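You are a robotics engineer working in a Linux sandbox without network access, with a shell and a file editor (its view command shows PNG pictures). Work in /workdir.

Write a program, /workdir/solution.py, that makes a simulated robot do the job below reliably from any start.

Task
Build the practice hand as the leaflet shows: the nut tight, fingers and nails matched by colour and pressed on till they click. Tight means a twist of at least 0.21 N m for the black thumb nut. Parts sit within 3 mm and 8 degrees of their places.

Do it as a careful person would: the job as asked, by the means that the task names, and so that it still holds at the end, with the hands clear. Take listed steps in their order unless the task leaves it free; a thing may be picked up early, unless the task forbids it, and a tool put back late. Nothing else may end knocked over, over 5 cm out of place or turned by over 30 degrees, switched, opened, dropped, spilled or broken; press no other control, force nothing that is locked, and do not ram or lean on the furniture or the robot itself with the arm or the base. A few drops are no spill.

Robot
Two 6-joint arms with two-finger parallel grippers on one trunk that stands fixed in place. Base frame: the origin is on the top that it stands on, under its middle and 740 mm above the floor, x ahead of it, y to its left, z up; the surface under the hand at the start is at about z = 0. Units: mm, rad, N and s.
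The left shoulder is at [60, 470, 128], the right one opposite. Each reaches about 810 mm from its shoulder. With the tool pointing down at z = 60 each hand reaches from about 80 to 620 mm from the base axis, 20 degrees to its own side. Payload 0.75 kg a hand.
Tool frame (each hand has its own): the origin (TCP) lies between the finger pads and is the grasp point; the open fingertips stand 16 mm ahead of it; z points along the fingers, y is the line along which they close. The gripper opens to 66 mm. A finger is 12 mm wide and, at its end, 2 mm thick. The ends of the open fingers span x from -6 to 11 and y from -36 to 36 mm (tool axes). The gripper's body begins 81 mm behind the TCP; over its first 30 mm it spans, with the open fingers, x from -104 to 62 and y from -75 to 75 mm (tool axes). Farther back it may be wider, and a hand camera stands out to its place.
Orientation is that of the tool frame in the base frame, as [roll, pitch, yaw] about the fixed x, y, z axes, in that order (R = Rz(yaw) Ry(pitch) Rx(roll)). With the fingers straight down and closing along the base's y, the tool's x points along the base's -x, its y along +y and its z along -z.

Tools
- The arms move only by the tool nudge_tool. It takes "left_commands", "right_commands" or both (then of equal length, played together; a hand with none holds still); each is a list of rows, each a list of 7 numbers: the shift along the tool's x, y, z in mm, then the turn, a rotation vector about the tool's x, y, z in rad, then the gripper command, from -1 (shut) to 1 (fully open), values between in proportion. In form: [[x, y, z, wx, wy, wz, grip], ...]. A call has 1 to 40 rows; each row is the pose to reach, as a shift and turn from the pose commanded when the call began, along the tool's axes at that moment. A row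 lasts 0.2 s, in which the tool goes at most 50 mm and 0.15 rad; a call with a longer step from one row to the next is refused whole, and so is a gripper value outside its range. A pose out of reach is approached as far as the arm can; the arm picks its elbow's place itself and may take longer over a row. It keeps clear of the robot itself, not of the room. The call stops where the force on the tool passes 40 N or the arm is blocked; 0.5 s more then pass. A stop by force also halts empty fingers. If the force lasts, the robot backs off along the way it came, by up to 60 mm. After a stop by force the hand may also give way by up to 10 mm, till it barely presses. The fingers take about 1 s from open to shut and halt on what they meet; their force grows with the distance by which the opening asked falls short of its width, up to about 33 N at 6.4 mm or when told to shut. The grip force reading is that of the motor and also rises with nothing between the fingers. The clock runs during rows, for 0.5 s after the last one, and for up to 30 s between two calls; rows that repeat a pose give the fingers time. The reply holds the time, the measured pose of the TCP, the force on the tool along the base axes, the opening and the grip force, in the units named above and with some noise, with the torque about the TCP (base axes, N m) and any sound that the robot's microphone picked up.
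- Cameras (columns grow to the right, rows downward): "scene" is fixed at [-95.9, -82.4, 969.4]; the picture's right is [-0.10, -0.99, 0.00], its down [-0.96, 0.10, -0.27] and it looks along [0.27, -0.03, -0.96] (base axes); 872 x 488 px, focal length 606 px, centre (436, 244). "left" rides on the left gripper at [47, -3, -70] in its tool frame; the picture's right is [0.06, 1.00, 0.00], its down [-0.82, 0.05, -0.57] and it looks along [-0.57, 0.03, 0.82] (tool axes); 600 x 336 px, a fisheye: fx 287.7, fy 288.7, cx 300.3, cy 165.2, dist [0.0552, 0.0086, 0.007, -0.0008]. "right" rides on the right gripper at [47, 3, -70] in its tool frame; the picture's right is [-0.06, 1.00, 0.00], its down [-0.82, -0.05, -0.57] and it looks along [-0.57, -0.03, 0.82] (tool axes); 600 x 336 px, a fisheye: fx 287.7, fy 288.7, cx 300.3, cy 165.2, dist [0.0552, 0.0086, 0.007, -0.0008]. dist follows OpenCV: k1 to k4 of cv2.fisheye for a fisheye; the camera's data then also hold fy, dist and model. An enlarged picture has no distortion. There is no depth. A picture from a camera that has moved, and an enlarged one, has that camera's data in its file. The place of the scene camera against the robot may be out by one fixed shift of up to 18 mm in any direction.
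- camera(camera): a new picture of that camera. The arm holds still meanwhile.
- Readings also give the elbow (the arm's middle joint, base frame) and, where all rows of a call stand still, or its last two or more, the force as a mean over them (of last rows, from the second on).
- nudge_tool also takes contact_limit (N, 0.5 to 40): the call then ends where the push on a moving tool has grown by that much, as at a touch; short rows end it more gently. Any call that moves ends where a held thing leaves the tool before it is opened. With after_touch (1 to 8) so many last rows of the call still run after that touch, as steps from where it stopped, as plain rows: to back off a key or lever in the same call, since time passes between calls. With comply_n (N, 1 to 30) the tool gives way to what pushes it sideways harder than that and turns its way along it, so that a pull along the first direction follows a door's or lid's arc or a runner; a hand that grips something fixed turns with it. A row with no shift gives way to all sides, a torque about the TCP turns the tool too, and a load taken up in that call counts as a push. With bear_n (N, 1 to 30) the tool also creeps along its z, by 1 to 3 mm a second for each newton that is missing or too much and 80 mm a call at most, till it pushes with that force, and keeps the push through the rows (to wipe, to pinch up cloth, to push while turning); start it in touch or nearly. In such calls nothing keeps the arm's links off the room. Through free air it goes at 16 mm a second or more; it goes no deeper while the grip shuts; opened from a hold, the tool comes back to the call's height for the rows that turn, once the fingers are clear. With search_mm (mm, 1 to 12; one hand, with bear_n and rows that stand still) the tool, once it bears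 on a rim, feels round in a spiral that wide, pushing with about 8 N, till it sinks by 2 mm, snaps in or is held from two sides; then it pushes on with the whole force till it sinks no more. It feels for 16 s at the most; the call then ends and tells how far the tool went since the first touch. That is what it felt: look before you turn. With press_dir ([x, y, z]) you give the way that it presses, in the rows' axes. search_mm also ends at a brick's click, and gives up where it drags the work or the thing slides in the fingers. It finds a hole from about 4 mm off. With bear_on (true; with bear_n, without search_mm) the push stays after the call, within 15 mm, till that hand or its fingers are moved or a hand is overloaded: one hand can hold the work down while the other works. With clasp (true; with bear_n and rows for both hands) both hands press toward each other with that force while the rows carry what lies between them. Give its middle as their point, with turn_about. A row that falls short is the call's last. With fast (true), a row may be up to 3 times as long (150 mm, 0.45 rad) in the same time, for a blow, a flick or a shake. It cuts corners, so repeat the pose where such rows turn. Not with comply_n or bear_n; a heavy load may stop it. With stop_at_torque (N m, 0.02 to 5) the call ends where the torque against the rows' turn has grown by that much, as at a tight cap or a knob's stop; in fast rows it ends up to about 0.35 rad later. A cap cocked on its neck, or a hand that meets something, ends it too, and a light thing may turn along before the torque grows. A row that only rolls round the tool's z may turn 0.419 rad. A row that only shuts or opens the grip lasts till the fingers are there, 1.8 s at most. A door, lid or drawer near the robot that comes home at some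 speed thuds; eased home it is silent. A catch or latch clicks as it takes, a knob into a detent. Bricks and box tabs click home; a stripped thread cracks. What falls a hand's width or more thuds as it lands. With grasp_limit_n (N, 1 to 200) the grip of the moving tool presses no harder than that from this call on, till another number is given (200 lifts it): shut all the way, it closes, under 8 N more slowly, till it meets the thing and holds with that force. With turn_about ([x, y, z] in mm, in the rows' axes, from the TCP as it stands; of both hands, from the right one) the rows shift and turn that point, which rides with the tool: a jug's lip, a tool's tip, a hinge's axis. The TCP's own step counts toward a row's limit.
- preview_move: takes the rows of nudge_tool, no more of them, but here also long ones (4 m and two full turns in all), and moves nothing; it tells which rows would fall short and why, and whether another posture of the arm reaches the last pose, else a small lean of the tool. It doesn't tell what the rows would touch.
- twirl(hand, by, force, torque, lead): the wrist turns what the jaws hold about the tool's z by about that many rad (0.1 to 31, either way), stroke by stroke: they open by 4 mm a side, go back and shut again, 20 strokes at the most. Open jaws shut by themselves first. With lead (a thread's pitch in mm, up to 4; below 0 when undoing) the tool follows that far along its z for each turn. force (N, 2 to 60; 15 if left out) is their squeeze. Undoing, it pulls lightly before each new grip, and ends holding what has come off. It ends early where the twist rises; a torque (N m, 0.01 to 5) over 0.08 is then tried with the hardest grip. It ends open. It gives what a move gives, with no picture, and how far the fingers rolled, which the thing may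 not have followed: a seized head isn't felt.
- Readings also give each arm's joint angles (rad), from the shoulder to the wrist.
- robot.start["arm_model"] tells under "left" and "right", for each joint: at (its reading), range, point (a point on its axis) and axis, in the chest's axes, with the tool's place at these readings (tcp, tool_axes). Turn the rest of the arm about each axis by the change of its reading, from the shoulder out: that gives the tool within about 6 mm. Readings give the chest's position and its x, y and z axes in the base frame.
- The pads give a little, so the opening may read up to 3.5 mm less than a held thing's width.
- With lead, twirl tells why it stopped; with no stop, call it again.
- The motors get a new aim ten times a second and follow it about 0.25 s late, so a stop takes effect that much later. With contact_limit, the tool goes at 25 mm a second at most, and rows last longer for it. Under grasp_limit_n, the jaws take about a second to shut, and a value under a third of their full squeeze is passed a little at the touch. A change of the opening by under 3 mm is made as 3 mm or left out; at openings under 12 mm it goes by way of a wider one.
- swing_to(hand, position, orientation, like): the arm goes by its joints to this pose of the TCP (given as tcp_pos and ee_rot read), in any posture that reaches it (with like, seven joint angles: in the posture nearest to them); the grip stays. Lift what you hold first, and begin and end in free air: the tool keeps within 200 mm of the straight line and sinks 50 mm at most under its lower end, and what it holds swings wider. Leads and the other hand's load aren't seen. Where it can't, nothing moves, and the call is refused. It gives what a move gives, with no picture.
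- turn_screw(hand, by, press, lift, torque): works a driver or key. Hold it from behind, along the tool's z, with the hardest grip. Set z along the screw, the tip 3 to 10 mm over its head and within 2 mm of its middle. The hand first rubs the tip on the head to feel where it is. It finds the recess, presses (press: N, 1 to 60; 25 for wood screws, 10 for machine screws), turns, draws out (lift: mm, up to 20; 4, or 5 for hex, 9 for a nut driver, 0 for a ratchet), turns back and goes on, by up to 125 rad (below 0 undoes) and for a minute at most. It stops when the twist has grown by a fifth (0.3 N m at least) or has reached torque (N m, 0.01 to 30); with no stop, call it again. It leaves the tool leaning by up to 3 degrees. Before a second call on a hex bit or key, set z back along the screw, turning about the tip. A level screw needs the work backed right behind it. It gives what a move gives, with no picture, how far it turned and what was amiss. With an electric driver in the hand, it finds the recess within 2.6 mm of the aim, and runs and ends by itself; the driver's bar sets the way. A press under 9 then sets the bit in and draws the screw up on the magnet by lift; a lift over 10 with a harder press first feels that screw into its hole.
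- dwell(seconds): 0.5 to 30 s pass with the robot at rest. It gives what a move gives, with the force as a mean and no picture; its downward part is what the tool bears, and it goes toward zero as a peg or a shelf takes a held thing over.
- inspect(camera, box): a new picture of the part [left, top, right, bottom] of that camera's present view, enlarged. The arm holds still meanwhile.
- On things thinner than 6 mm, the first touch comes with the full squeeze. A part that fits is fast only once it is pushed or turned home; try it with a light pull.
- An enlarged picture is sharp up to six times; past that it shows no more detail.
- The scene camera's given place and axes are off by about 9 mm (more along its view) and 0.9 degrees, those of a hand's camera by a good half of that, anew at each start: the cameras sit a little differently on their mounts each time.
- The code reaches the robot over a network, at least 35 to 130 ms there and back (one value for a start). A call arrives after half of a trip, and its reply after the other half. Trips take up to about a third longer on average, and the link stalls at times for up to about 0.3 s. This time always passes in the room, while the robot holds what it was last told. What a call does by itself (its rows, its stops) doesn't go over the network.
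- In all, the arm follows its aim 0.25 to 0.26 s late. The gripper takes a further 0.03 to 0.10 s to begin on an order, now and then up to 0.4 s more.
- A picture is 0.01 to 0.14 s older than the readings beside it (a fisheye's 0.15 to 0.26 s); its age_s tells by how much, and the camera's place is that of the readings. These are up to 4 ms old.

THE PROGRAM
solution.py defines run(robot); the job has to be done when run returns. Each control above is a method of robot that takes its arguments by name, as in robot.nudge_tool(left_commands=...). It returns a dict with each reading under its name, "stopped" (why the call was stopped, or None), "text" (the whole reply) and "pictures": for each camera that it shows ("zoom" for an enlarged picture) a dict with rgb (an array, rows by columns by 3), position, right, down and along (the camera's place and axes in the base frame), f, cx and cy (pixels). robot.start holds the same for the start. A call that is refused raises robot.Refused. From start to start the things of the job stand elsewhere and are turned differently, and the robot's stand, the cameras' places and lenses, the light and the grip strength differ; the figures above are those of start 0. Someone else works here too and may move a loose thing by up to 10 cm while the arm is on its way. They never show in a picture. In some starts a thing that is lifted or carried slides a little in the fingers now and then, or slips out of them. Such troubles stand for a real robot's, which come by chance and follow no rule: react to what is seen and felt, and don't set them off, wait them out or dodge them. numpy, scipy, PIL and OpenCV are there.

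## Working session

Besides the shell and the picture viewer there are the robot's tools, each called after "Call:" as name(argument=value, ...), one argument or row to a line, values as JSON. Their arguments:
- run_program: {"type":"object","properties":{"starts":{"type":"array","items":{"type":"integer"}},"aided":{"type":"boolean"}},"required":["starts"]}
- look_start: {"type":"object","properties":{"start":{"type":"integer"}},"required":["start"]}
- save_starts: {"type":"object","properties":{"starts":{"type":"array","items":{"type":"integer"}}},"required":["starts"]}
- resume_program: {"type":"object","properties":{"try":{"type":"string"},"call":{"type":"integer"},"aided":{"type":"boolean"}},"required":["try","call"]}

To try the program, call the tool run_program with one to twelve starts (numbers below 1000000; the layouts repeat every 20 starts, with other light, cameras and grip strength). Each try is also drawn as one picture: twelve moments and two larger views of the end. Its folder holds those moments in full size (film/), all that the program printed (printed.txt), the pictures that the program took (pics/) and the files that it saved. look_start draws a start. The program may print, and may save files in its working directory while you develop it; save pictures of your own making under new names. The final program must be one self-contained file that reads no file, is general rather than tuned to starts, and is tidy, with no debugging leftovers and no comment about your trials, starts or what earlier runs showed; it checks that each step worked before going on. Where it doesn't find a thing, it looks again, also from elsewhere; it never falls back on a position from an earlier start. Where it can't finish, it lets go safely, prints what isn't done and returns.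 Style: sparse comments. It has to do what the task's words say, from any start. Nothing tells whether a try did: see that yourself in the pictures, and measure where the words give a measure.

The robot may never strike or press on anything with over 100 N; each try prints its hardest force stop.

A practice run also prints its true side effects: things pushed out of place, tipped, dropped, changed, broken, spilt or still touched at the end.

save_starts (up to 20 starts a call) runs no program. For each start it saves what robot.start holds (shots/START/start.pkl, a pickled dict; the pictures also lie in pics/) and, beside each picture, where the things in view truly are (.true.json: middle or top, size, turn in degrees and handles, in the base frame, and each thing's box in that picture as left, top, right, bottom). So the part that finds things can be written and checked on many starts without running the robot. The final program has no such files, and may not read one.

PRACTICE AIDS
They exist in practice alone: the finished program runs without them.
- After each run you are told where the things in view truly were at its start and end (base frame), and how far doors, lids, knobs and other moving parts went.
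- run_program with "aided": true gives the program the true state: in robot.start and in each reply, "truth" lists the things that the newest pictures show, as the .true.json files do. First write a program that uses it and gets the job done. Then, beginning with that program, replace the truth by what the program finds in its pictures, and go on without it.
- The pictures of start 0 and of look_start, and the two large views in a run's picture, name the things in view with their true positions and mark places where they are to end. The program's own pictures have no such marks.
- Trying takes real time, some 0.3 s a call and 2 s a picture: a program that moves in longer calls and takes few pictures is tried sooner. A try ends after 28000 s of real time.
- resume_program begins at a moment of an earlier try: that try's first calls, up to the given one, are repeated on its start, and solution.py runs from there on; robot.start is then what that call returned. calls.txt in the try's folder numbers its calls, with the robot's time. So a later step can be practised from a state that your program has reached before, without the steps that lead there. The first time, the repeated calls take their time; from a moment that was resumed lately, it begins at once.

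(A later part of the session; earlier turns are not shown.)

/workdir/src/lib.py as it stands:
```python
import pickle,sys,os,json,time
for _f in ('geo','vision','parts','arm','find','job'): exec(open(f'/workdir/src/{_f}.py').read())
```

```bash
cd /workdir/runs; awk '/^== washer/{f=1} f' 062_start68/notes.txt | grep -v "grip " | cut -c1-170 | head -120
```

```text
== washer call 170 cpu 20 wall 378 [ 0.3  -0.39  0.34  0.19 -0.18 -0.08] [-0.37 -0.52 -0.79  0.22  0.11 -0.5 ]
  # 172 preview_move right hand would fall short: row 7, 8, 9, 10, 11, 12, 13 (row 7: the arm would meet the other arm; short by 69.0 mm and 0.314 rad; another posture of
  ov27 search washer floor 14 (array([225.42,  84.18,  17.81]), -0.8, 0.0, 0, 1.0, False)
  ov28 washer 1.00 d [-0.31 -0.05  0.16 -0.   -0.   -0.09] edge 60/60 hole 26/26
  settle True 1 [0.58 1.4 ] [-0.08 -0.17  0.29] [[-2, -35, -7, -1, -7, -5], [4, -6, 7, 7, 3, 2]]
    sink [225.52  84.1   18.16] [ 0.8 -4.6  6.2] 36.8
    sink [225.1   84.37  17.45] [ 0.6 -1.1  4.7] 36.8
  descend [0.31 0.32]
  ov29 washer 1.00 d [-0.48 -0.03 -0.01  0.08 -0.29 -0.12] edge 40/40 hole 26/26
picked washer left width 21.2 tip in part [0.87 0.03 0.7 ] tilt 24.9 camera x 0.91
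  settle True 1 [ 0.96 -1.63] [ 0.01 -0.16  0.22] [[-2, -36, -10, -2, -7, -3], [4, -7, 7, 5, 3, 3]]
  ov30 washer 1.00 d [-0.01 -0.01  0.06 -0.02 -0.03 -0.03] edge 40/40 hole 26/26
  ov31 asm 0.84 d [-0.1  -0.03  0.3  -0.09 -0.01  0.04] edge 117/152 post 52/52 top 9/20 stud 31/31 pin 1/25 hole 29/29 tab 59/60 peg 63/63
  settle True 3 [ 0.7  -1.03] [ 0.07 -0.06  0.09] [[-3, -39, -14, -1, -3, 0], [4, -14, 1, 8, 5, 5]]
  ov32 washer 1.00 d [ 0.    0.    0.02 -0.02 -0.01 -0.03] edge 40/40 hole 26/26
  ov33 asm 0.82 d [ 0.04 -0.1  -0.17  0.05 -0.    0.01] edge 116/150 post 52/52 top 7/20 stud 26/26 pin 0/25 hole 28/28 peg 60/61 tab 54/58
STOP 205 nudge_tool stopped in row 3 (left hand): the held thing left the tool; the commanded pose is now the measured one
EXC insert Slip('the washer slipped out') call 205 tips [array([307.13, -49.72,  99.54]), array([ 308.29, -419.5 ,  232.35])]
  ov34 asm 0.82 d [-0.    0.07 -0.09 -0.04  0.05 -0.  ] edge 157/205 post 81/81 top 20/40 stud 21/31 pin 12/25 hole 28/28 peg 113/113 tab 82/101
  ov35 washer 0.35 d [-0.55 -0.05 -2.35  0.32  0.01 -0.22] edge 18/52
offset washer False clicked False
  ov36 asm 0.80 d [-0.12  0.02 -0.07 -0.03  0.05  0.01] edge 164/222 post 81/81 top 20/40 stud 21/31 pin 9/25 hole 28/28 peg 118/118 tab 76/101
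  ov37 washer 0.40 d [-0.08  0.59  0.35 -0.05  0.08 -0.1 ] edge 19/57 hole 7/8
offset washer False clicked False
  # 217 preview_move right hand would fall short: row 8, 9, 10, 11, 12, 13 (row 8: the arm would meet the other arm; short by 12.0 mm and 0.035 rad; no clear posture reac
  ov38 search washer floor 99 None
  ov39 search washer floor 16 None
  ov40 search washer floor 8 None
  ov41 search washer floor 0 None
  ov42 search washer floor 30 (array([328.98, -59.2 ,  30.28]), -1.8, 6.4, -1, 0.47, False)
  ov43 search washer floor 42 (array([325.34, -44.95,  45.33]), -4.5, 5.8, 2, 0.48, False)
  ov44 search washer floor 54 None
  ov45 search washer floor 62 (array([305.32, -51.71,  77.9 ]), -3.7, 36.8, -37, 0.88, False)
  ov46 washer 0.98 d [ 0.03 -0.84  0.1  -0.03 -0.    0.26] edge 59/60
  settle True 3 [ 0.53 -1.3 ] [-0.09 -0.01  0.09] [[-3, -31, -28, -2, 4, -4], [1, -6, -9, 4, 16, 3]]
    sink [305.03 -52.29  75.38] [1.  3.3 3.6] 36.0
    sink [305.13 -52.19  75.07] [1.7 1.9 5. ] 36.0
  descend [0.86 1.5 ]
pick True washer 19.8 roll 36.830502108067265 tool tilt 1.3447240253392971
  settle True 3 [ 0.19 -0.33] [ 0.03 -0.04 -0.18] [[-4, -31, -28, -4, 0, -8], [0, -6, -10, 3, 14, -3]]
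    sink [147.1  158.65  18.66] [0.8 3.  4.2] 19.8
    sink [147.18 158.56  16.85] [-0.1  3.9  4.4] 19.8
  descend [0.52 0.25]
rolled washer [-160.  210.    8.   -0.    0. -135.]
  # 249 preview_move left hand would fall short: row 9, 10, 11, 12, 13 (row 9: the arm would meet the other arm; short by 22.0 mm and 0.052 rad; no clear posture reaches 
  ov47 search washer floor 8 (array([147.35, 158.01,   8.15]), -0.7, 0.0, 0, 0.99, False)
  ov48 washer 0.69 d [-0.56  0.13  1.92  0.02  0.05 -0.03] edge 38/60 hole 21/26
  settle True 3 [0.86 0.44] [ 0.05 -0.04 -0.04] [[-1, -32, -11, -4, -3, -1], [5, -1, 5, 5, 6, 6]]
    sink [143.65 159.64  13.07] [ 1.4 -3.1  5.8] 34.4
    sink [143.33 160.67  11.29] [ 1.7 -3.   4.6] 34.4
  descend [ 2.19 -0.38]
  ov49 washer 0.86 d [ 0.32 -0.08 -0.32  0.1   0.03 -0.39] edge 31/39 hole 25/26
picked washer left width 19.6 tip in part [-3.98  2.19  2.55] tilt 10.2 camera x -0.86
STOP 270 nudge_tool stopped in row 40 (left hand): the held thing left the tool; the commanded pose is now the measured one
EXC insert Slip('the washer slipped out') call 270 tips [array([310.42, -46.01, 107.58]), array([ 309.21, -423.05,  234.97])]
  ov50 asm 0.70 d [-0.52 -0.15  0.17  0.27 -0.02 -0.  ] edge 153/273 post 86/86 top 22/40 stud 19/31 pin 8/25 hole 40/40 peg 97/101 tab 53/89
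  ov51 washer 0.15 d [-0.07  0.02 -0.32 -0.06 -0.08 -0.  ] edge 0/60 hole 11/12
offset washer False clicked False
  ov52 asm 0.79 d [0.36 0.02 0.19 0.02 0.02 0.05] edge 162/233 post 76/76 top 19/36 stud 31/31 pin 8/25 hole 44/45 peg 111/114 tab 67/94
  ov53 washer 0.15 d [-0.01  0.02 -0.29 -0.05 -0.1   0.09] edge 0/60 hole 11/11
offset washer False clicked False
  # 282 preview_move right hand would fall short: row 9, 10, 11, 12, 13 (row 9: the arm would meet the other arm; short by 34.0 mm and 0.087 rad; no clear posture reaches
  ov54 search washer floor 105 None
  ov55 search washer floor 16 (array([315.35,   1.56,  17.03]), -0.5, 0.0, 0, 0.95, False)
  ov56 washer 0.77 d [-0.64  0.11  1.39 -0.11 -0.   -0.01] edge 49/60 hole 17/26
  settle False 12 [ 2.84 -3.86] [-0.32  0.21 -0.11] [[-4, -24, -24, 2, 10, -4], [-1, 5, -16, 7, 18, 2]]
    sink [312.67  -0.33  19.54] [4.  5.8 7.5] 35.6
  descend [3.   0.23]
  ov57 washer 0.94 d [ 0.01 -0.27  1.19  0.25 -0.18  0.13] edge 34/38 hole 26/26
picked washer right width 19.6 tip in part [-0.01 -2.45  1.12] tilt 3.6 camera x -0.0
  settle True 1 [ 0.85 -0.49] [-0.36  0.24 -0.  ] [[-4, -25, -23, 2, 6, 0], [0, 4, -14, 6, 15, 5]]
  ov58 washer 0.83 d [ 0.1   0.86 -0.9  -2.42  0.48 -0.  ] edge 37/38 hole 16/26
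  ov59 asm 0.56 d [ 0.65  1.13 -2.16 -0.16  0.46 -0.07] edge 150/228 post 51/51 top 9/20 pin 23/25 hole 9/38 peg 5/66 tab 19/48
  settle True 1 [ 0.91 -0.05] [-0.04  0.09  0.24] [[-4, -26, -23, 1, 5, 1], [-1, 3, -12, 6, 14, 7]]
  ov60 washer 0.78 d [ 0.02  0.01  0.03 -0.53  0.08 -0.11] edge 38/38 hole 12/26
  ov61 asm 0.52 d [-1.01 -0.27  1.05  0.05 -0.45  0.01] edge 137/227 post 51/51 top 12/23 stud 6/15 pin 4/25 hole 19/39 peg 7/56 tab 9/31
  ov62 asm 0.52 d [-1.01 -0.28  1.07  0.05 -0.44  0.01] edge 137/227 post 51/51 top 12/23 stud 5/15 pin 3/25 hole 19/39 peg 8/56 tab 9/31
STOP 320 nudge_tool stopped in row 8 (right hand): the held thing left the tool; the commanded pose is now the measured one
EXC insert Slip('the washer slipped out') call 320 tips [array([307.55, 420.36, 233.22]), array([307.86, -55.31,  84.04])]
  ov63 asm 0.51 d [-0.18 -0.2  -0.08  0.1   0.13 -0.03] edge 149/270 post 72/72 top 22/35 stud 10/31 pin 4/25 hole 8/28 peg 21/88 tab 34/73
  ov64 asm 0.51 d [-0.23 -0.26 -0.1   0.14  0.12 -0.04] edge 146/270 post 72/72 top 22/35 stud 11/31 pin 4/25 hole 9/28 peg 21/88 tab 34/74
  ov65 washer 0.17 d [ 0.22 -0.37 -0.66  0.14  0.07 -0.08] edge 0/53 hole 11/12
offset washer False clicked False
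  ov66 asm 0.53 d [ 1.15  0.01 -0.39 -0.03  0.26  0.05] edge 160/283 post 74/74 top 24/37 stud 1/31 pin 25/25 hole 3/28 peg 19/86 tab 38/89
  ov67 asm 0.51 d [-0.19 -0.34 -0.04  0.13 -0.1  -0.07] edge 152/284 post 72/72 top 25/38 stud 6/31 pin 7/25 hole 12/28 peg 23/88 tab 35/88
  ov68 washer 0.14 d [ 0.63  0.29 -0.64 -1.39 -0.28  0.01] edge 4/59 hole 5/7
offset washer False clicked False
  # 331 preview_move left hand would fall short: row 8, 9, 10, 11, 12, 13 (row 8: the arm would meet the other arm; short by 25.0 mm and 0.175 rad; no clear posture reach
  ov69 search washer floor 82 None
  ov70 search washer floor 16 (array([346.68, -17.51,  12.15]), -4.6, 35.8, -4, 0.67, False)
  ov71 search washer floor 8 (array([346.68, -17.44,  11.81]), -2.8, 35.7, -3, 0.67, False)
  ov72 search washer floor 0 (array([346.14, -17.91,  13.41]), -7.4, 30.2, -3, 0.88, False)
  ov73 washer 0.98 d [-0.83 -0.76  1.21 -0.04  0.09 -0.01] edge 58/60 hole 26/26
  settle True 5 [0.85 0.56] [-0.02 -0.03  0.23] [[-1, -35, -19, -1, 2, -1], [2, -13, -7, 4, 13, 5]]
    sink [350.33 -16.95  18.82] [1.3 2.1 3.5] 37.0
    sink [349.99 -17.68  15.02] [12.7 14.8  9.1] 36.8
  descend [1.5  1.95]
pick False washer 36.0 roll 0.0 tool tilt 21.13310841613108
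  ov74 search washer floor 14 (array([345.82, -18.89,  14.86]), -8.5, 26.5, -6, 0.98, False)
  ov75 washer 0.88 d [ 0.14  0.27  0.25  0.02  0.09 -0.21] edge 56/60 hole 20/26
  settle True 3 [0.32 1.94] [ 0.07 -0.13 -0.12] [[-2, -40, -17, 0, -1, 0], [2, -7, -3, 5, 11, 6]]
    sink [348.61 -17.93  17.92] [3.6 4.8 4.2] 36.0
    sink [348.6  -17.79  15.52] [6.2 6.  7.4] 35.8
  descend [0.26 0.34]
pick False washer 35.6 roll 0.0 tool tilt 17.954042587459096
  ov76 search washer floor 14 (array([349.7 , -28.72,   9.32]), -4.7, 0.0, 0, 0.84, False)
  ov77 search washer floor 8 (array([349.7 , -28.72,   9.32]), -4.7, 0.0, 0, 0.85, False)
  ov78 search washer floor 0 (array([349.27, -28.82,   9.13]), -4.8, 5.9, 2, 0.79, False)
  ov79 search washer floor 30 (array([349.69, -28.72,   9.31]), -4.7, 0.0, 0, 0.85, False)
  ov80 search washer floor 42 None
  ov81 search washer floor 54 None
  ov82 search washer floor 62 None
  ov83 washer 0.77 d [-0.22  1.07 -1.38  0.02 -0.21 -0.35] edge 55/60 hole 11/26
  settle False 12 [ 7.39 -0.32] [-0.33 -0.59  0.09] [[8, -26, -11, 12, 3, 8], [16, 16, 6, 16, 13, 20]]
    sink [357.34 -32.62  10.51] [12.1  6.8 15.2] 35.6
    sink [357.44 -32.72  10.21] [10.   3.7 16.4] 35.6
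    sink [357.64 -32.88   9.61] [ 9.8  5.1 18.6] 35.6
    sink [357.64 -32.88   9.61] [ 6.6 -0.2 19.2] 35.6
    sink [357.66 -32.74   9.61] [13.1  9.6 21.9] 35.4
    sink [357.66 -32.74   9.61] [10.1  4.3 21.3] 35.4
```

```bash
cd /workdir/runs; awk '/^== washer/{f=1} f' 062_start68/notes.txt | grep -v "sink" | awk '/ov76/{g=1} g' | cut -c1-150 | head -120; python3 ../dev/ov.py 062_start53 2:0,6:0,7:0 3 520; cat ../dev/ov.py
```

```text
  ov76 search washer floor 14 (array([349.7 , -28.72,   9.32]), -4.7, 0.0, 0, 0.84, False)
  ov77 search washer floor 8 (array([349.7 , -28.72,   9.32]), -4.7, 0.0, 0, 0.85, False)
  ov78 search washer floor 0 (array([349.27, -28.82,   9.13]), -4.8, 5.9, 2, 0.79, False)
  ov79 search washer floor 30 (array([349.69, -28.72,   9.31]), -4.7, 0.0, 0, 0.85, False)
  ov80 search washer floor 42 None
  ov81 search washer floor 54 None
  ov82 search washer floor 62 None
  grip right 0.55 [-3.63  0.   17.72] 3 0
  ov83 washer 0.77 d [-0.22  1.07 -1.38  0.02 -0.21 -0.35] edge 55/60 hole 11/26
  settle False 12 [ 7.39 -0.32] [-0.33 -0.59  0.09] [[8, -26, -11, 12, 3, 8], [16, 16, 6, 16, 13, 20]]
  descend [9.63 0.88]
STOP 395 nudge_tool stopped in row 4 (right hand): the held thing left the tool; the commanded pose is now the measured one
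EXC fetch Slip('the washer slipped out') call 395 tips [array([307.55, 420.36, 233.22]), array([351.62, -35.62,  17.71])]
  # 398 preview_move left hand would fall short: row 9, 10, 11, 12, 13 (row 9: the arm would meet the other arm; short by 27.0 mm and 0.052 rad; no cl
  grip left -0.52 [ 1.52  2.63 17.79] 10 120
  grip right 0.05 [-3.15 -1.82 17.72] 3 -30
  grip right 0.05 [-3.15 -1.82 17.72] 3 -30
  ov84 search washer floor 16 (array([345.88, -34.12,   9.  ]), -8.4, 0.0, 0, 0.99, False)
  grip right -0.44 [-3.04  0.   17.79] 10 0
  ov85 washer 0.84 d [-0.05  0.67 -0.29  0.   -0.01 -0.02] edge 40/47 hole 21/26
  settle False 1 [ 7.43 14.41] [ 0.93 -1.44  0.39] [[8, -26, -10, 12, -2, 5], [16, 18, 9, 16, 10, 18]]
  descend [14.77 11.24]
pick False washer 36.0 roll 0.0 tool tilt 11.003418791833932
  # 416 preview_move left hand would fall short: row 8, 9, 10, 11, 12, 13 (row 8: the arm would meet the other arm; short by 73.0 mm and 0.419 rad; no
  grip left -0.44 [-3.04  0.   17.79] 10 0
  grip right -0.43 [-3.04  0.   17.79] 10 0
  grip left -0.44 [-3.04  0.   17.79] 10 0
  ov86 search washer floor 8 (array([344.78, -34.75,   9.61]), -3.9, 0.0, 0, 0.9, False)
  grip left -0.3 [-3.04  0.   17.79] 10 0
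  ov87 washer 0.77 d [-0.14  0.01  0.    0.02 -0.07 -0.08] edge 37/44 hole 17/26
  settle False 12 [9.99 3.62] [-0.58 -0.23  1.37] [[-12, -28, -6, -14, 8, 12], [-4, 20, 13, -10, 16, 16]]
  descend [16.4   0.57]
pick False washer 36.0 roll 0.0 tool tilt 7.762375576826067
  grip left -0.35 [-3.04  0.   17.79] 10 0
  # 456 preview_move right hand would fall short: row 7, 8, 9, 10, 11, 12, 13 (row 7: the arm would meet the other arm; short by 28.0 mm and 0.175 rad
  grip right -0.36 [-3.04  0.   17.79] 10 0
  grip left -0.35 [-3.04  0.   17.79] 10 0
  ov88 search washer floor 9 (array([342.19, -32.22,  11.94]), 5.1, 3.7, 3, 0.81, False)
  ov89 search washer floor 16 None
  ov90 search washer floor 0 (array([341.89, -32.26,  11.03]), 3.3, 0.0, 0, 0.77, False)
  ov91 search washer floor 30 None
  ov92 search washer floor 42 None
  ov93 search washer floor 54 None
  ov94 search washer floor 62 None
  grip left -1.58 [ 1.52  2.63 17.79] 10 120
  grip left -1.58 [ 1.52  2.63 17.79] 10 120
  # 461 preview_move right hand would fall short: row 7, 8, 9, 10, 11, 12, 13 (row 7: the arm would meet the other arm; short by 5.0 mm and 0.035 rad;
  grip right -0.5 [-3.04  0.   17.79] 10 0
  ov- search washer floor 16 (array([ 409.46, -138.6 ,   15.91]), 4.1, 0.0, 0, 0.47, False)
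  ov- search washer floor 8 (array([ 274.24, -228.02,    8.63]), -0.8, 28.9, 1, 0.74, False)
  grip left -2.4 [-3.63  0.   17.72] 3 0
  grip right -0.47 [-2.63  1.52 17.79] 10 30
  grip right -0.47 [-2.63  1.52 17.79] 10 30
  ov95 search washer floor 8 (array([ 264.17, -227.16,    7.96]), -3.8, 21.1, 2, 0.46, False)
  ov96 search washer floor 16 (array([ 264.68, -184.04,   14.53]), -0.4, 0.1, 0, 0.47, False)
  ov97 search washer floor 0 (array([ 264.3 , -183.65,   13.89]), 8.2, 0.1, 0, 0.47, False)
  ov98 search washer floor 30 None
  ov99 search washer floor 42 None
  ov100 search washer floor 54 None
  ov101 search washer floor 62 None
  ov102 search washer floor 8 None
  ov103 search washer floor 16 (array([ 269.97, -188.69,   18.94]), -8.7, 20.6, -20, 0.49, False)
  ov104 search washer floor 0 None
  ov105 search washer floor 30 None
  ov106 search washer floor 42 None
  ov107 search washer floor 54 None
  ov108 search washer floor 62 None
  ov109 search washer rolled floor 8 None
  ov110 search washer rolled floor 16 None
  ov111 search washer rolled floor 0 None
  ov112 search washer rolled floor 8 None
  ov113 search washer rolled floor 16 None
  ov114 search washer rolled floor 0 None
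  ov- search washer floor 16 (array([ 408.49, -139.44,   16.71]), 13.9, 6.5, 0, 0.46, False)
  ov- search washer floor 8 (array([ 412.37, -138.6 ,    8.4 ]), 5.8, 7.6, -2, 0.49, False)
  ov- search washer rolled floor 16 None
  ov- search washer rolled floor 8 None
  ov115 search washer floor 16 None
  ov116 search washer floor 8 None
  ov117 search washer floor 54 None
  ov118 search washer rolled floor 16 None
  ov119 search washer rolled floor 8 None
  ov120 search washer rolled floor 54 None
  ov121 search washer floor 16 None
  ov122 search washer floor 8 None
  ov123 search washer floor 54 None
  ov124 search washer rolled floor 16 None
  ov125 search washer rolled floor 8 None
  ov126 search washer rolled floor 54 None
  ov127 search washer floor 16 None
  ov128 search washer floor 8 None
  ov129 search washer floor 54 None
  ov130 search washer rolled floor 16 None
  ov131 search washer rolled floor 8 None
  ov132 search washer rolled floor 54 None
  ov133 search washer floor 16 None
  ov134 search washer floor 8 None
  ov135 search washer floor 54 None
  ov136 search washer rolled floor 16 None
  ov137 search washer rolled floor 8 None
  ov138 search washer rolled floor 54 None
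  ov139 search washer floor 16 None
  ov140 search washer floor 8 None
  ov141 search washer floor 54 None
  ov142 search washer rolled floor 16 None
  ov143 search washer rolled floor 8 None
  ov144 search washer rolled floor 54 None
  ov145 search washer floor 16 None
  ov146 search washer floor 8 (array([257.78,  -7.46,   6.35]), 0.6, 3.9, 2, 0.53, False)
  ov147 search washer floor 54 (array([336.54, -16.24,  45.39]), -8.4, 13.5, 13, 0.56, False)
  ov148 search washer rolled floor 16 None
  ov149 search washer rolled floor 8 None
  ov150 search washer rolled floor 54 None
  ov151 search washer floor 16 None
  ov152 search washer floor 8 None
  ov153 search washer floor 54 None
  ov154 search washer rolled floor 16 None
  ov155 search washer rolled floor 8 None
  ov156 search washer rolled floor 54 None
  ov157 search washer floor 16 (array([ 324.92, -308.88,   14.22]), 1.3, 0.0, 0, 0.47, False)
import sys,glob,cv2,numpy as np
sys.path.insert(0,'/workdir/dev'); from pv import sheet
ims=[];lab=[]
for a in sys.argv[2].split(','):
    n,*k=a.split(':'); f=glob.glob(f'{sys.argv[1]}/ov/{int(n):03d}_*')[0]; im=cv2.imread(f)[:,:,::-1]
    for j in (map(int,k) if k else range(im.shape[1]//600)): ims.append(im[:,600*j:600*j+600]); lab.append(f'{n}:{j}')
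sheet(ims,'/workdir/v/a.png',int(sys.argv[3]) if len(sys.argv)>3 else 3,lab,int(sys.argv[4]) if len(sys.argv)>4 else 450)
```

View /workdir/v/a.png

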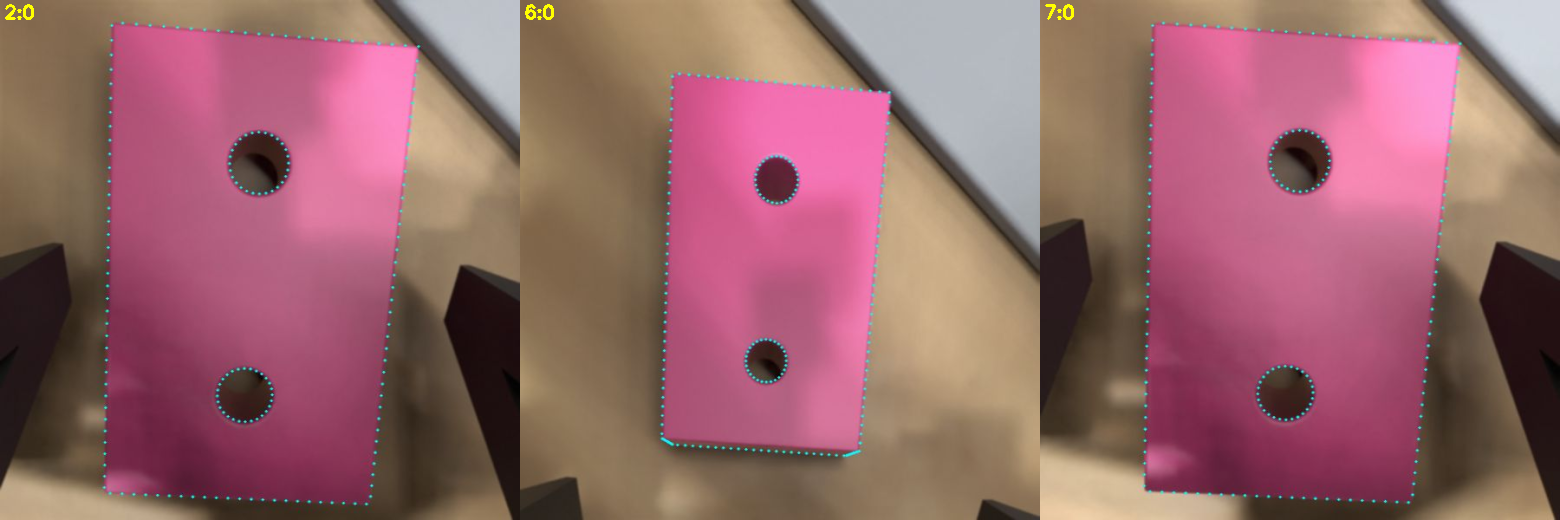

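```bash
cd /workdir/src; cat vision.py
```

```text
# ---------------------------------------------------------------- pictures

class Picture:
    def __init__(self, p):
        self.f, self.centre = p["f"], np.array([p["cx"], p["cy"]]) - .5
        self.log = np.log(cv2.GaussianBlur(p["rgb"].astype(np.float32), (0, 0), .8) + 12)
        self.size = np.array(p["rgb"].shape[1::-1])

    def project(self, X):
        return X[..., :2] / np.maximum(X[..., 2:], 1e-3) * self.f + self.centre

    def shows(self, p, border=4):
        return (p > border).all(-1) & (p < self.size - border).all(-1)

    def read(self, p):
        p = p.astype(np.float32)
        return cv2.remap(self.log, p[..., 0], p[..., 1], cv2.INTER_LINEAR, borderMode=cv2.BORDER_REPLICATE)


class View:
    """Pictures from one camera pose, with the (features, pose) pairs that may stand in their way."""

    def __init__(self, pictures, cam, others=()):
        self.pictures, self.cam, self.others = sorted(pictures, key=lambda p: -p.f), cam, list(others)

    def behind(self, others):
        return View(self.pictures, self.cam, self.others + list(others))

    def colours(self, P):
        X = apply(inv(self.cam), P).reshape(-1, 3)
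        out = np.full(X.shape, np.nan, np.float32)
        todo = np.flatnonzero(X[:, 2] > 5)
        for pic in self.pictures:
            p = pic.project(X[todo])
            ok = pic.shows(p, 1)
            p = np.rint(p[ok]).astype(int)
            out[todo[ok]] = pic.log[p[:, 1], p[:, 0]]
            todo = todo[~ok]
        return out.reshape(np.shape(P))


def camera_pose(p):
    return pose(Rot.from_matrix(np.array([p["right"], p["down"], p["along"]]).T).as_matrix(), p["position"])


def fisheye_pixel(c, u, v):
    r = max(np.hypot(u, v), 1e-9)
    t = np.arctan(r)
    d = t * np.polyval([*c["dist"][::-1], 1], t * t) / r
    return c["cx"] + c["f"] * u * d, c["cy"] + c["fy"] * v * d


def fisheye_ray(c, x, y):
    a, b = (x - c["cx"]) / c["f"], (y - c["cy"]) / c["fy"]
    t = d = max(np.hypot(a, b), 1e-9)
    for _ in range(8):
        t = d / np.polyval([*c["dist"][::-1], 1], t * t)
    return a * np.tan(t) / d, b * np.tan(t) / d


def fisheye_box(c, X):
    """A strip of the fisheye picture whose enlargement, a square, holds the camera-frame points."""
    uv = np.clip(X[:, :2] / np.maximum(X[:, 2:], 5), -1.5, 1.5)
    lo, hi = uv.min(0), uv.max(0)
    u, v = (lo + hi) / 2
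    v = np.clip(v, -.58, .58)
    s = min(max(hi[0] - u, hi[1] - v, v - lo[1], .14), 1.6)
    u = np.clip(u, s - 1.65, 1.65 - s)
    x0, x1, y = fisheye_pixel(c, u - s, v)[0], fisheye_pixel(c, u + s, v)[0], fisheye_pixel(c, u, v)[1]
    gain = .7 * c["f"] / (1 + u * u + v * v + s * s)
    for _ in range(14):
        y, x0 = np.clip(y, 5, 331), np.clip(x0, 0, 585)
        x1 = np.clip(x1, x0 + 12, 600)
        box = [x0, y - 5, x1, y + 5]
        P = np.array([fisheye_ray(c, a, b) for a in box[::2] for b in box[1::2]])
        x0 += gain * (u - s - P[:, 0].min())
        x1 += gain * (u + s - P[:, 0].max())
        y += gain * (v - (P[:, 1].min() + P[:, 1].max()) / 2)
    return [int(round(k)) for k in box]


# ---------------------------------------------------------------- edge fitting

EDGE_FLOOR = .04


class Feature:
    """A flat loop, or the outline of a convex solid. Outward across its edge, tone . log(rgb) rises;
    blend is the weight of a change of any kind. Without a tone it only hides things.
    bore is the radius of a hole that goes from the loop right through the part."""

    def __init__(self, name, verts, tone=None, solid=True, step=1.5, sigma=.08, keep=None, blend=0., bore=0.):
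        self.name, self.verts, self.tone, self.solid = name, np.asarray(verts, float), tone, solid
        self.step, self.sigma, self.keep, self.blend, self.bore = step, sigma, keep, blend, bore
        self.planes = np.unique(ConvexHull(self.verts).equations.round(5), axis=0) if solid else None

    def moved(self, T):
        keep = self.keep and (lambda P: self.keep(apply(inv(T), P)))
        return Feature(self.name, apply(T, self.verts), self.tone, self.solid, self.step, self.sigma, keep, self.blend)

    def outline(self, T):
        """Vertices in clockwise order in the picture, for the part at T in the camera's frame."""
        X = apply(T, self.verts)
        d = unit(X.mean(0))
        if (X @ d).min() < 1:
            return None
        if not self.solid:
            facing = unit(np.cross(X - X[0], np.roll(X, -1, 0) - X[0]).sum(0)) @ d < -.15
            return self.verts[::-1] if facing else None
        a = unit(np.cross([0, 1, .01], d))
        return self.verts[ConvexHull(np.c_[X @ a, X @ np.cross(d, a)] / (X @ d)[:, None]).vertices]

    def samples(self, T):
        V = None if self.tone is None else self.outline(T)
        if V is None:
            return np.zeros((0, 3)), np.zeros((0, 3))
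        P, along = walk(V, self.step)
        ok = self.keep(P) if self.keep else slice(None)
        return P[ok], along[ok]


def walk(V, step):
    sides = np.roll(V, -1, 0) - V
    ends = np.r_[0, np.cumsum(np.linalg.norm(sides, axis=1))]
    n = max(int(ends[-1] / step), 6)
    s = (np.arange(n) + .5) * ends[-1] / n
    k = np.searchsorted(ends, s) - 1
    return V[k] + unit(sides[k]) * (s - ends[k])[:, None], unit(sides[k])


def hidden(X, things, margin=.4, skip=None):
    """Which camera-frame points lie behind a solid of the (features, pose) pairs, or in line with a jaw."""
    out = np.zeros(len(X), bool)
    near = 1 - (4 * margin + .5) / np.linalg.norm(X, axis=1)
    for feats, T in things:
        back = inv(T)
        eye, P = back[:3, 3], apply(back, X)
        blocked = np.ones(len(X), bool)
        for f in (f for f in feats if f.bore):
            middle = f.verts.mean(0)
            passes = [eye + (P - eye) * np.minimum((z - eye[2]) / (P[:, 2:] - eye[2] - 1e-9), 1) for z in (0, middle[2])]
            blocked &= np.linalg.norm((passes - middle)[..., :2], axis=2).max(0) > f.bore - margin
        for f in feats:
            if f.solid and f is not skip:
                a = f.planes[:, :3] @ eye + f.planes[:, 3] - margin
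                b = (P - eye) @ f.planes[:, :3].T
                t = -a / np.where(np.abs(b) < 1e-9, 1e-9, b)
                enter = np.where(b < 0, t, 0).max(1)
                out |= blocked & (enter < np.where(b >= 0, t, np.inf).min(1)) & (enter < near + (f.name == "jaw"))
    return out


def sample_edges(view, feats, T, margin):
    """Rows of: point, direction, tone, blend, sigma and feature number, for the edges in sight."""
    back = inv(view.cam)
    rows = [np.zeros((0, 12))]
    for k, f in enumerate(feats):
        P, along = f.samples(back @ T)
        if len(P):
            ok = ~hidden(apply(back @ T, P), [(feats, back @ T)], .1, f)
            rows.append(np.c_[P, along, np.tile([*f.tone, f.blend, f.sigma, k], (len(P), 1))][ok])
    S = np.vstack(rows)
    X = apply(back @ T, S[:, :3])
    return S[(X[:, 2] > 10) & ~hidden(X, [(f, back @ U) for f, U in view.others], margin)]


def response(slope, S):
    return np.einsum("nsc,nc->ns", slope, S[:, 6:9]) + S[:, 9:10] * np.sqrt(np.square(slope).mean(2))


def find_edges(view, S, T, reach):
    """Searches across each sampled edge, reach mm either way; gives the plane through the eye and what it finds."""
    T = inv(view.cam) @ T
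    X, X2 = apply(T, S[:, :3]), apply(T, S[:, :3] + .1 * S[:, 3:6])
    n = len(X)
    plane, strength, grain, seen = np.zeros((n, 3)), np.zeros(n), np.ones(n), np.zeros(n, bool)
    for pic in view.pictures:
        k = np.flatnonzero(pic.shows(pic.project(X)) & ~seen)
        if len(k) == 0:
            continue
        seen[k] = True
        p = pic.project(X[k])
        t = unit(pic.project(X2[k]) - p)
        out = np.c_[t[:, 1], -t[:, 0]]
        m = unit(np.cross(X[k], X2[k]))
        px_mm = pic.f / X[k, 2] / np.hypot(m[:, 0], m[:, 1])
        span = np.maximum(reach * px_mm, 2.5)
        half = int(np.clip(span.max(), 5, 24))
        step = np.maximum(span / half, .5)
        line = p[:, None] + (np.arange(-half - 2, half + 3) * step[:, None])[..., None] * out[:, None]
        profile = sum(pic.read(line + a * t[:, None]) for a in (-1.5, 0, 1.5)) / 3
        slope = (profile[:, 2:] - profile[:, :-2]) / np.minimum(step, 1.5)[:, None, None]
        g = response(slope, S[k])
        peak = np.where((g[:, 1:-1] >= g[:, :-2]) & (g[:, 1:-1] >= g[:, 2:]), g[:, 1:-1], 0)
        places, r = np.arange(-half, half + 1), np.arange(len(k))
        best = np.argmax(peak * np.exp(-.7 * (places / half) ** 2), 1)
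        # the logarithm finds an edge in any light, but shifts it toward the dark side
        g = response(slope * np.exp(profile[:, 1:-1] - profile[r, best + 2, None]), S[k])
        top = np.argmax(np.where(np.abs(places + half - best[:, None]) * step[:, None] <= 2, g[:, 1:-1], -9), 1)
        a, b, c = g[r, top], g[r, top + 1], g[r, top + 2]
        d = (top - half + np.clip((c - a) / np.maximum(2 * (2 * b - a - c), 1e-6), -.5, .5)) * step
        q = (p + d[:, None] * out - pic.centre) / pic.f
        plane[k] = unit(np.c_[out, -(q * out).sum(1)])
        strength[k], grain[k] = peak[r, best], np.maximum(step / 2, 1) / px_mm
    return plane @ view.cam[:3, :3].T, strength, grain, seen


class Fit:
    def __init__(self, T, names, good):
        self.T, self.names, self.good = T, names, good

    def count(self, *names):
        return int(self.good[np.isin(self.names, names)].sum() if names else self.good.sum())

    def share(self, *names):
        return self.count(*names) / max(np.isin(self.names, names).sum() if names else len(self.names), 6)


def fit(view, feats, T, prior, reach=3., centre=None, pivot=(0, 0, 0)):
    """Refines a part's pose T. prior: sigmas (mm, degrees) of the pivot about the pose centre, in the part's axes."""
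    A = np.eye(6)
    A[:3, 3:] = np.cross(np.eye(3), pivot).T
    W0 = A.T @ np.diag(1 / np.square(np.r_[prior[:3], np.multiply(prior[3:], DEG)])) @ A
    centre = T if centre is None else centre
    reaches = [reach, reach]
    while reaches[-1] > .5:
        reaches.append(max(reaches[-1] * .55, .5))
    for reach in reaches + [.5]:
        S = sample_edges(view, feats, T, .3 + reach / 3)
        *edges, seen = find_edges(view, S, T, reach)
        S, m, strength, grain = (a[seen] for a in (S, *edges))
        P, level = S[:, :3], m @ view.cam[:3, 3]
        sigma, trust = np.hypot(S[:, 10], .35 * grain), np.clip(strength / EDGE_FLOOR - 1, 0, 1)
        for cut in (2 * reach, reach, reach * .6, reach * .4):
            e = (apply(T, P) * m).sum(1) - level
            w = trust * np.clip(1 - (e / np.maximum(cut, 3 * sigma)) ** 2, 0, 1) ** 2 / (sigma ** 2 + (reach / 10) ** 2)
            local = m @ T[:3, :3]
            J = np.c_[local, np.cross(P, local)]
            H = J.T @ (J * w[:, None]) / 4 + W0
            T = T @ twist(-np.linalg.solve(H, J.T @ (w * e) / 4 + W0 @ untwist(inv(centre) @ T)))
    names = np.array([f.name for f in feats])[S[:, 11].astype(int)]
    return Fit(T, names, (trust > .3) & (np.abs(e) < 2.5 * sigma))


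# ---------------------------------------------------------------- coarse search

RANDOM = np.random.default_rng(0)


def probes(loop, gap, tone, n, weight=1., blend=0.):
    """Rows of: point inside, point outside, tone, blend and weight, round an anticlockwise flat loop."""
    P, along = walk(loop, np.linalg.norm(np.roll(loop, -1, 0) - loop, axis=1).sum() / (n + .5))
    out = np.cross(along, [0, 0, 1]) * gap
    return np.c_[P - out, P + out, np.tile([*tone, blend, weight / len(P)], (len(P), 1))]


def contrast(view, rows, poses):
    """How well the probes match at each pose, from -1 to 1."""
    out = []
    for k in range(0, len(poses), 2000):
        T = poses[k:k + 2000]
        a, b = (view.colours(P @ T[:, :3, :3].transpose(0, 2, 1) + T[:, None, :3, 3]) for P in (rows[:, :3], rows[:, 3:6]))
        c = np.nan_to_num(response((b - a).transpose(1, 0, 2), rows))
        out.append(rows[:, 10] @ np.tanh(c / .25) / rows[:, 10].sum())
    return np.concatenate(out)


def scatter(sigma, n, about=(0, 0, 0)):
    v = RANDOM.normal(size=(n, 6)) * np.r_[sigma[:3], np.multiply(sigma[3:], DEG)]
    v[0] = 0
    D = np.tile(np.eye(4), (n, 1, 1))
    D[:, :3, :3] = Rot.from_rotvec(v[:, 3:]).as_matrix()
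    D[:, :3, 3] = v[:, :3] + about - D[:, :3, :3] @ np.asarray(about, float)
    return D


def best_poses(view, rows, poses, count, apart):
    """Numbers of the best matching poses that differ from each other."""
    score = contrast(view, rows, poses)
    order = np.argsort(-score)[:600]
    marks = rows[::max(len(rows) // 6, 1), :3] @ poses[order, :3, :3].transpose(0, 2, 1) + poses[order, None, :3, 3]
    out = []
    while len(order) and len(out) < count:
        out.append(order[0])
        far = np.linalg.norm(marks - marks[0], axis=2).max(1) > apart
        order, marks = order[far], marks[far]
    return out


def polish(view, rows, T, sigma, about):
    for scale in (1, .6, .35):
        poses = T @ scatter(np.multiply(sigma, scale), 250, about)
        poses = poses[np.argsort(-contrast(view, rows, poses))[:8]]
        T = poses[0] @ twist(np.mean([untwist(inv(poses[0]) @ U) for U in poses], 0))
    return T


def round_spots(view, area, z, radius, tone):
    """Middles of round patches at height z, the clearest first; area is x0, x1, y0, y1."""
    xs, ys = np.meshgrid(np.arange(*area[:2]), np.arange(*area[2:]))
    level = np.einsum("yxc,c->yx", view.colours(np.stack([xs, ys, np.full(xs.shape, z)], -1)), tone)
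    pad, gap = int(radius * 1.5 + 3), max(1.5, .3 * radius)
    level = np.pad(level, pad, constant_values=np.nan)
    score = np.zeros(xs.shape, np.float32)
    for d in ring(0, 0, 0, 1, 12):
        (i, j), (k, m) = (pad + np.rint(d[1::-1] * r).astype(int) for r in (radius - gap, radius + gap))
        c = level[k:k + xs.shape[0], m:m + xs.shape[1]] - level[i:i + xs.shape[0], j:j + xs.shape[1]]
        score += np.tanh(np.nan_to_num(c) / .3)
    score = cv2.GaussianBlur(score, (0, 0), .8)
    peaks = np.argwhere((score >= cv2.dilate(score, np.ones((7, 7), np.uint8))) & (score > 1.5))
    i, j = peaks[np.argsort(-score[tuple(peaks.T)])].T
    return np.c_[xs[i, j], ys[i, j], np.full(len(i), z)]
```

```bash
cd /workdir/runs; cat ../dev/off.py; for r in 05[78]_* 06[02]_*; do echo -n "$r: "; grep -E "ov[0-9]+ pink block" $r/notes.txt | head -2 | sed -E 's/.*pink block ([0-9.]+) d .*\] /\1 /' | tr '\n' '|'; grep -E "ov[0-9]+ palm" $r/notes.txt | head -1 | sed -E 's/.*palm ([0-9.]+) d .*\] /\1 /'; done
```

```text
import pickle,glob,json,sys
exec(open('/workdir/src/lib.py').read())
np.set_printoptions(precision=2, suppress=True, linewidth=200)
ALL=[PLATE,BLOCK,PALM,WASHER,NUT]+FINGERS+NAILS; BY={p.name:p for p in ALL}
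def u6(T): return untwist(T)/np.repeat([1,DEG],3)
def looks(run, st):
    """Hand-camera views of a run, in order."""
    L=pickle.load(open(f'/workdir/runs/{run}/log.pkl','rb')); S=pickle.load(open(f'/workdir/runs/{st}','rb'))
    files=sorted((f for f in glob.glob(f'/workdir/runs/{run}/pics/*.png') if not f.split('/')[-1].startswith('000')),key=lambda f:int(f.split('/')[-1].split('_')[0]))
    key=lambda p:(p['f'],p['cx'],p['cy'],tuple(p['position'])); files={key(json.load(open(f[:-3]+'json'))):f for f in files}
    out=[]; prev=None; width={'left':66,'right':66}
    for i,(n,k,r) in enumerate(L):
        if isinstance(r,dict):
            for s in width: width[s]=r.get(s+'_width',width[s])
        if n=='inspect' and k['camera']!='scene':
            p=dict(r['pictures']['zoom']); p['rgb']=cv2.imread(files[key(p)])[:,:,::-1]; A=S['arms'][k['camera']]
            if prev!=i-1 or out[-1]['side']!=k['camera']:
                q=inverse(inv(A['shoulder'])@camera_pose(p)@inv(A['given_mount'])); tool=A['base']@forward(q+A['offset'])
                out.append(dict(call=i,pics=[],tool=tool,cam=tool@A['mount'],width=width[k['camera']],side=k['camera']))
            out[-1]['pics'].append(p); prev=i
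    for o in out: o['view']=View([Picture(p) for p in o['pics']],o['cam'],[(jaws(o['width'],None),o['tool'])])
    return out,S
def resid(view,feats,T):
    """Mean outward offset (mm) of the found edges, by feature name."""
    S=sample_edges(view,feats,T,.4); m,st,gr,seen=find_edges(view,S,T,.5)
    e=-((apply(T,S[:,:3])-view.cam[:3,3])*m).sum(1); ok=seen&(st>.06); names=np.array([f.name for f in feats])[S[:,11].astype(int)]
    return {str(n):round(float(np.median(e[ok&(names==n)])),2) for n in dict.fromkeys(names) if (ok&(names==n)).sum()>4}
def surveys(run):
    """Scene views of a run: lists of consecutive scene pictures."""
    L=pickle.load(open(f'/workdir/runs/{run}/log.pkl','rb')); S=pickle.load(open(f'/workdir/runs/{run}/st_end.pkl','rb'))
    files=sorted((f for f in glob.glob(f'/workdir/runs/{run}/pics/*.png') if not f.split('/')[-1].startswith('000')),key=lambda f:int(f.split('/')[-1].split('_')[0]))
    key=lambda p:(p['f'],p['cx'],p['cy'],tuple(p['position'])); F={}
    for f in files: F.setdefault(key(json.load(open(f[:-3]+'json'))),[]).append(f)
    out=[]; prev=None
    for i,(n,k,r) in enumerate(L):
        if n=='inspect' and k['camera']=='scene':
            p=dict(r['pictures']['zoom']); p['file']=F[key(p)].pop(0); p['rgb']=cv2.imread(p['file'])[:,:,::-1]
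            if prev!=i-1: out.append([])
            out[-1].append(p); prev=i
    return [(View([Picture(p) for p in ps],S['scene_cam']),ps) for ps in out if len(ps)==4]
057_start20: 0.89 edge 119/119 hole 36/56|0.94 edge 99/99 hole 47/56|0.81 hole 56/56 edge 60/112 peg 105/116 tab 88/96
057_start22: 0.87 edge 119/119 hole 34/56|0.88 edge 99/99 hole 38/56|0.82 hole 56/56 edge 58/112 peg 105/115 tab 90/95
057_start24: 0.91 edge 119/119 hole 41/56|0.94 edge 98/98 hole 46/56|0.72 hole 56/56 edge 36/112 peg 99/105 tab 66/86
057_start25: 0.93 edge 119/119 hole 44/56|0.93 edge 97/97 hole 46/56|0.82 hole 55/56 edge 65/112 peg 94/109 tab 79/80
057_start29: 057_start30: 0.87 edge 119/119 hole 33/56|0.79 edge 99/99 hole 23/56|0.84 hole 56/56 edge 66/112 peg 102/110 tab 83/89
057_start33: 0.89 edge 119/119 hole 36/56|0.92 edge 98/98 hole 43/56|0.05 hole 8/56 edge 1/112 peg 10/114 tab 0/94
057_start35: 0.93 edge 119/119 hole 43/56|0.92 edge 97/97 hole 43/56|0.75 hole 56/56 edge 61/113 peg 103/115 tab 65/94
057_start36: 0.91 edge 119/119 hole 40/56|0.95 edge 99/99 hole 48/56|0.83 hole 56/56 edge 64/113 peg 108/116 tab 89/95
057_start37: 0.97 edge 119/119 hole 50/56|0.93 edge 98/98 hole 45/56|0.84 hole 56/56 edge 66/112 peg 105/115 tab 88/93
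057_start39: 0.99 edge 119/119 hole 55/56|0.97 edge 98/98 hole 51/56|0.85 hole 56/56 edge 66/112 peg 112/117 tab 93/100
057_start56: 0.90 edge 119/119 hole 39/56|0.94 edge 98/98 hole 47/56|0.84 hole 56/56 edge 68/112 peg 103/115 tab 88/91
058_start21: 0.94 edge 119/119 hole 46/56|0.95 edge 98/98 hole 48/56|0.84 hole 56/56 edge 66/112 peg 110/117 tab 86/94
058_start23: 0.90 edge 119/119 hole 39/56|0.89 edge 98/98 hole 39/56|0.85 hole 56/56 edge 66/112 peg 109/117 tab 101/106
058_start26: 0.89 edge 119/119 hole 37/56|0.97 edge 97/97 hole 52/56|0.63 hole 56/56 edge 45/112 peg 107/113 tab 28/91
058_start27: 0.92 edge 119/119 hole 42/56|0.92 edge 98/98 hole 43/56|0.82 hole 56/56 edge 58/113 peg 104/114 tab 91/93
058_start28: 0.83 edge 119/119 hole 26/56|0.84 edge 98/98 hole 31/56|0.78 hole 56/56 edge 46/112 peg 98/109 tab 74/75
058_start31: 0.99 edge 119/119 hole 54/56|0.99 edge 98/98 hole 55/56|0.84 hole 56/56 edge 63/113 peg 111/116 tab 94/99
058_start32: 0.97 edge 119/119 hole 50/56|0.99 edge 97/97 hole 55/56|0.83 hole 56/56 edge 64/112 peg 102/114 tab 82/85
058_start34: 0.96 edge 119/119 hole 49/56|0.97 edge 98/98 hole 52/56|0.83 hole 56/56 edge 66/112 peg 101/112 tab 76/80
058_start38: 0.89 edge 118/119 hole 38/56|0.92 edge 98/98 hole 44/56|0.85 hole 56/56 edge 65/112 peg 104/115 tab 92/92
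058_start49: 0.95 edge 119/119 hole 48/56|0.92 edge 97/97 hole 44/56|0.83 hole 56/56 edge 65/113 peg 102/113 tab 80/83
058_start59: 0.82 edge 119/119 hole 24/56|0.83 edge 98/98 hole 30/56|0.81 hole 56/56 edge 61/112 peg 95/109 tab 75/76
058_start69: 0.97 edge 119/119 hole 50/56|0.94 edge 98/98 hole 46/56|0.85 hole 56/56 edge 68/113 peg 110/116 tab 89/97
060_start40: 0.89 edge 119/119 hole 37/56|0.99 edge 98/98 hole 54/56|0.82 hole 56/56 edge 59/113 peg 105/115 tab 91/93
060_start41: 0.98 edge 119/119 hole 52/56|0.96 edge 98/98 hole 50/56|0.84 hole 56/56 edge 67/112 peg 102/113 tab 86/90
060_start42: 0.85 edge 119/119 hole 29/56|0.89 edge 98/98 hole 39/56|0.84 hole 56/56 edge 65/112 peg 107/116 tab 87/93
060_start43: 0.94 edge 119/119 hole 46/56|0.90 edge 98/98 hole 41/56|0.87 hole 56/56 edge 66/112 peg 110/115 tab 102/102
060_start44: 0.94 edge 119/119 hole 46/56|0.98 edge 98/98 hole 53/56|0.70 hole 56/56 edge 33/112 peg 93/105 tab 56/68
060_start45: 0.93 edge 119/119 hole 43/56|0.90 edge 98/98 hole 40/56|0.83 hole 56/56 edge 62/112 peg 102/114 tab 91/94
060_start46: 0.86 edge 119/119 hole 31/56|0.97 edge 97/97 hole 51/56|0.65 hole 56/56 edge 49/112 peg 109/116 tab 30/91
060_start47: 0.98 edge 119/119 hole 53/56|0.92 edge 97/97 hole 43/56|0.86 hole 56/56 edge 63/112 peg 108/114 tab 98/98
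060_start48: 0.83 edge 119/119 hole 26/56|0.85 edge 98/98 hole 33/56|0.77 hole 56/56 edge 46/112 peg 97/107 tab 69/71
060_start50: 0.91 edge 119/119 hole 41/56|0.87 edge 99/99 hole 36/56|0.82 hole 56/56 edge 61/112 peg 96/107 tab 75/77
060_start51: 0.94 edge 119/119 hole 46/56|1.00 edge 99/99 hole 56/56|0.82 hole 56/56 edge 61/112 peg 108/121 tab 90/96
060_start79: 1.00 edge 119/119 hole 56/56|0.97 edge 97/97 hole 51/56|0.80 hole 56/56 edge 61/112 peg 88/103 tab 69/71
062_start52: 0.98 edge 119/119 hole 52/56|0.99 edge 98/99 hole 56/56|0.82 hole 56/56 edge 62/112 peg 100/113 tab 84/86
062_start53: 0.75 edge 119/119 hole 13/56|0.79 edge 119/119 hole 19/56|062_start54: 0.96 edge 119/119 hole 49/56|0.96 edge 98/98 hole 50/56|0.81 hole 56/56 edge 58/112 peg 95/109 tab 78/79
062_start55: 0.93 edge 119/119 hole 44/56|0.91 edge 97/97 hole 42/56|0.77 hole 56/56 edge 64/113 peg 111/119 tab 66/96
062_start57: 0.95 edge 119/119 hole 48/56|0.94 edge 98/98 hole 46/56|0.85 hole 56/56 edge 67/112 peg 97/106 tab 86/87
062_start58: 0.85 edge 119/119 hole 30/56|0.90 edge 98/98 hole 40/56|0.80 hole 56/56 edge 57/112 peg 90/102 tab 82/85
062_start60: 0.86 edge 118/119 hole 32/56|0.95 edge 98/98 hole 48/56|0.82 hole 56/56 edge 61/112 peg 101/115 tab 86/88
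062_start61: 0.94 edge 119/119 hole 45/56|0.98 edge 98/98 hole 53/56|0.82 hole 56/56 edge 62/112 peg 101/114 tab 90/93
062_start62: 0.86 edge 119/119 hole 31/56|0.89 edge 97/97 hole 39/56|0.84 hole 56/56 edge 67/112 peg 101/114 tab 87/89
062_start63: 0.90 edge 119/119 hole 38/56|0.88 edge 98/98 hole 38/56|0.85 hole 56/56 edge 66/112 peg 107/115 tab 93/94
062_start67: 0.98 edge 119/119 hole 52/56|1.00 edge 97/97 hole 56/56|0.83 hole 56/56 edge 59/112 peg 102/114 tab 93/93
062_start68: 0.79 edge 119/119 hole 20/56|0.81 edge 119/119 hole 23/56|0.82 hole 56/56 edge 63/112 peg 101/114 tab 85/88
```

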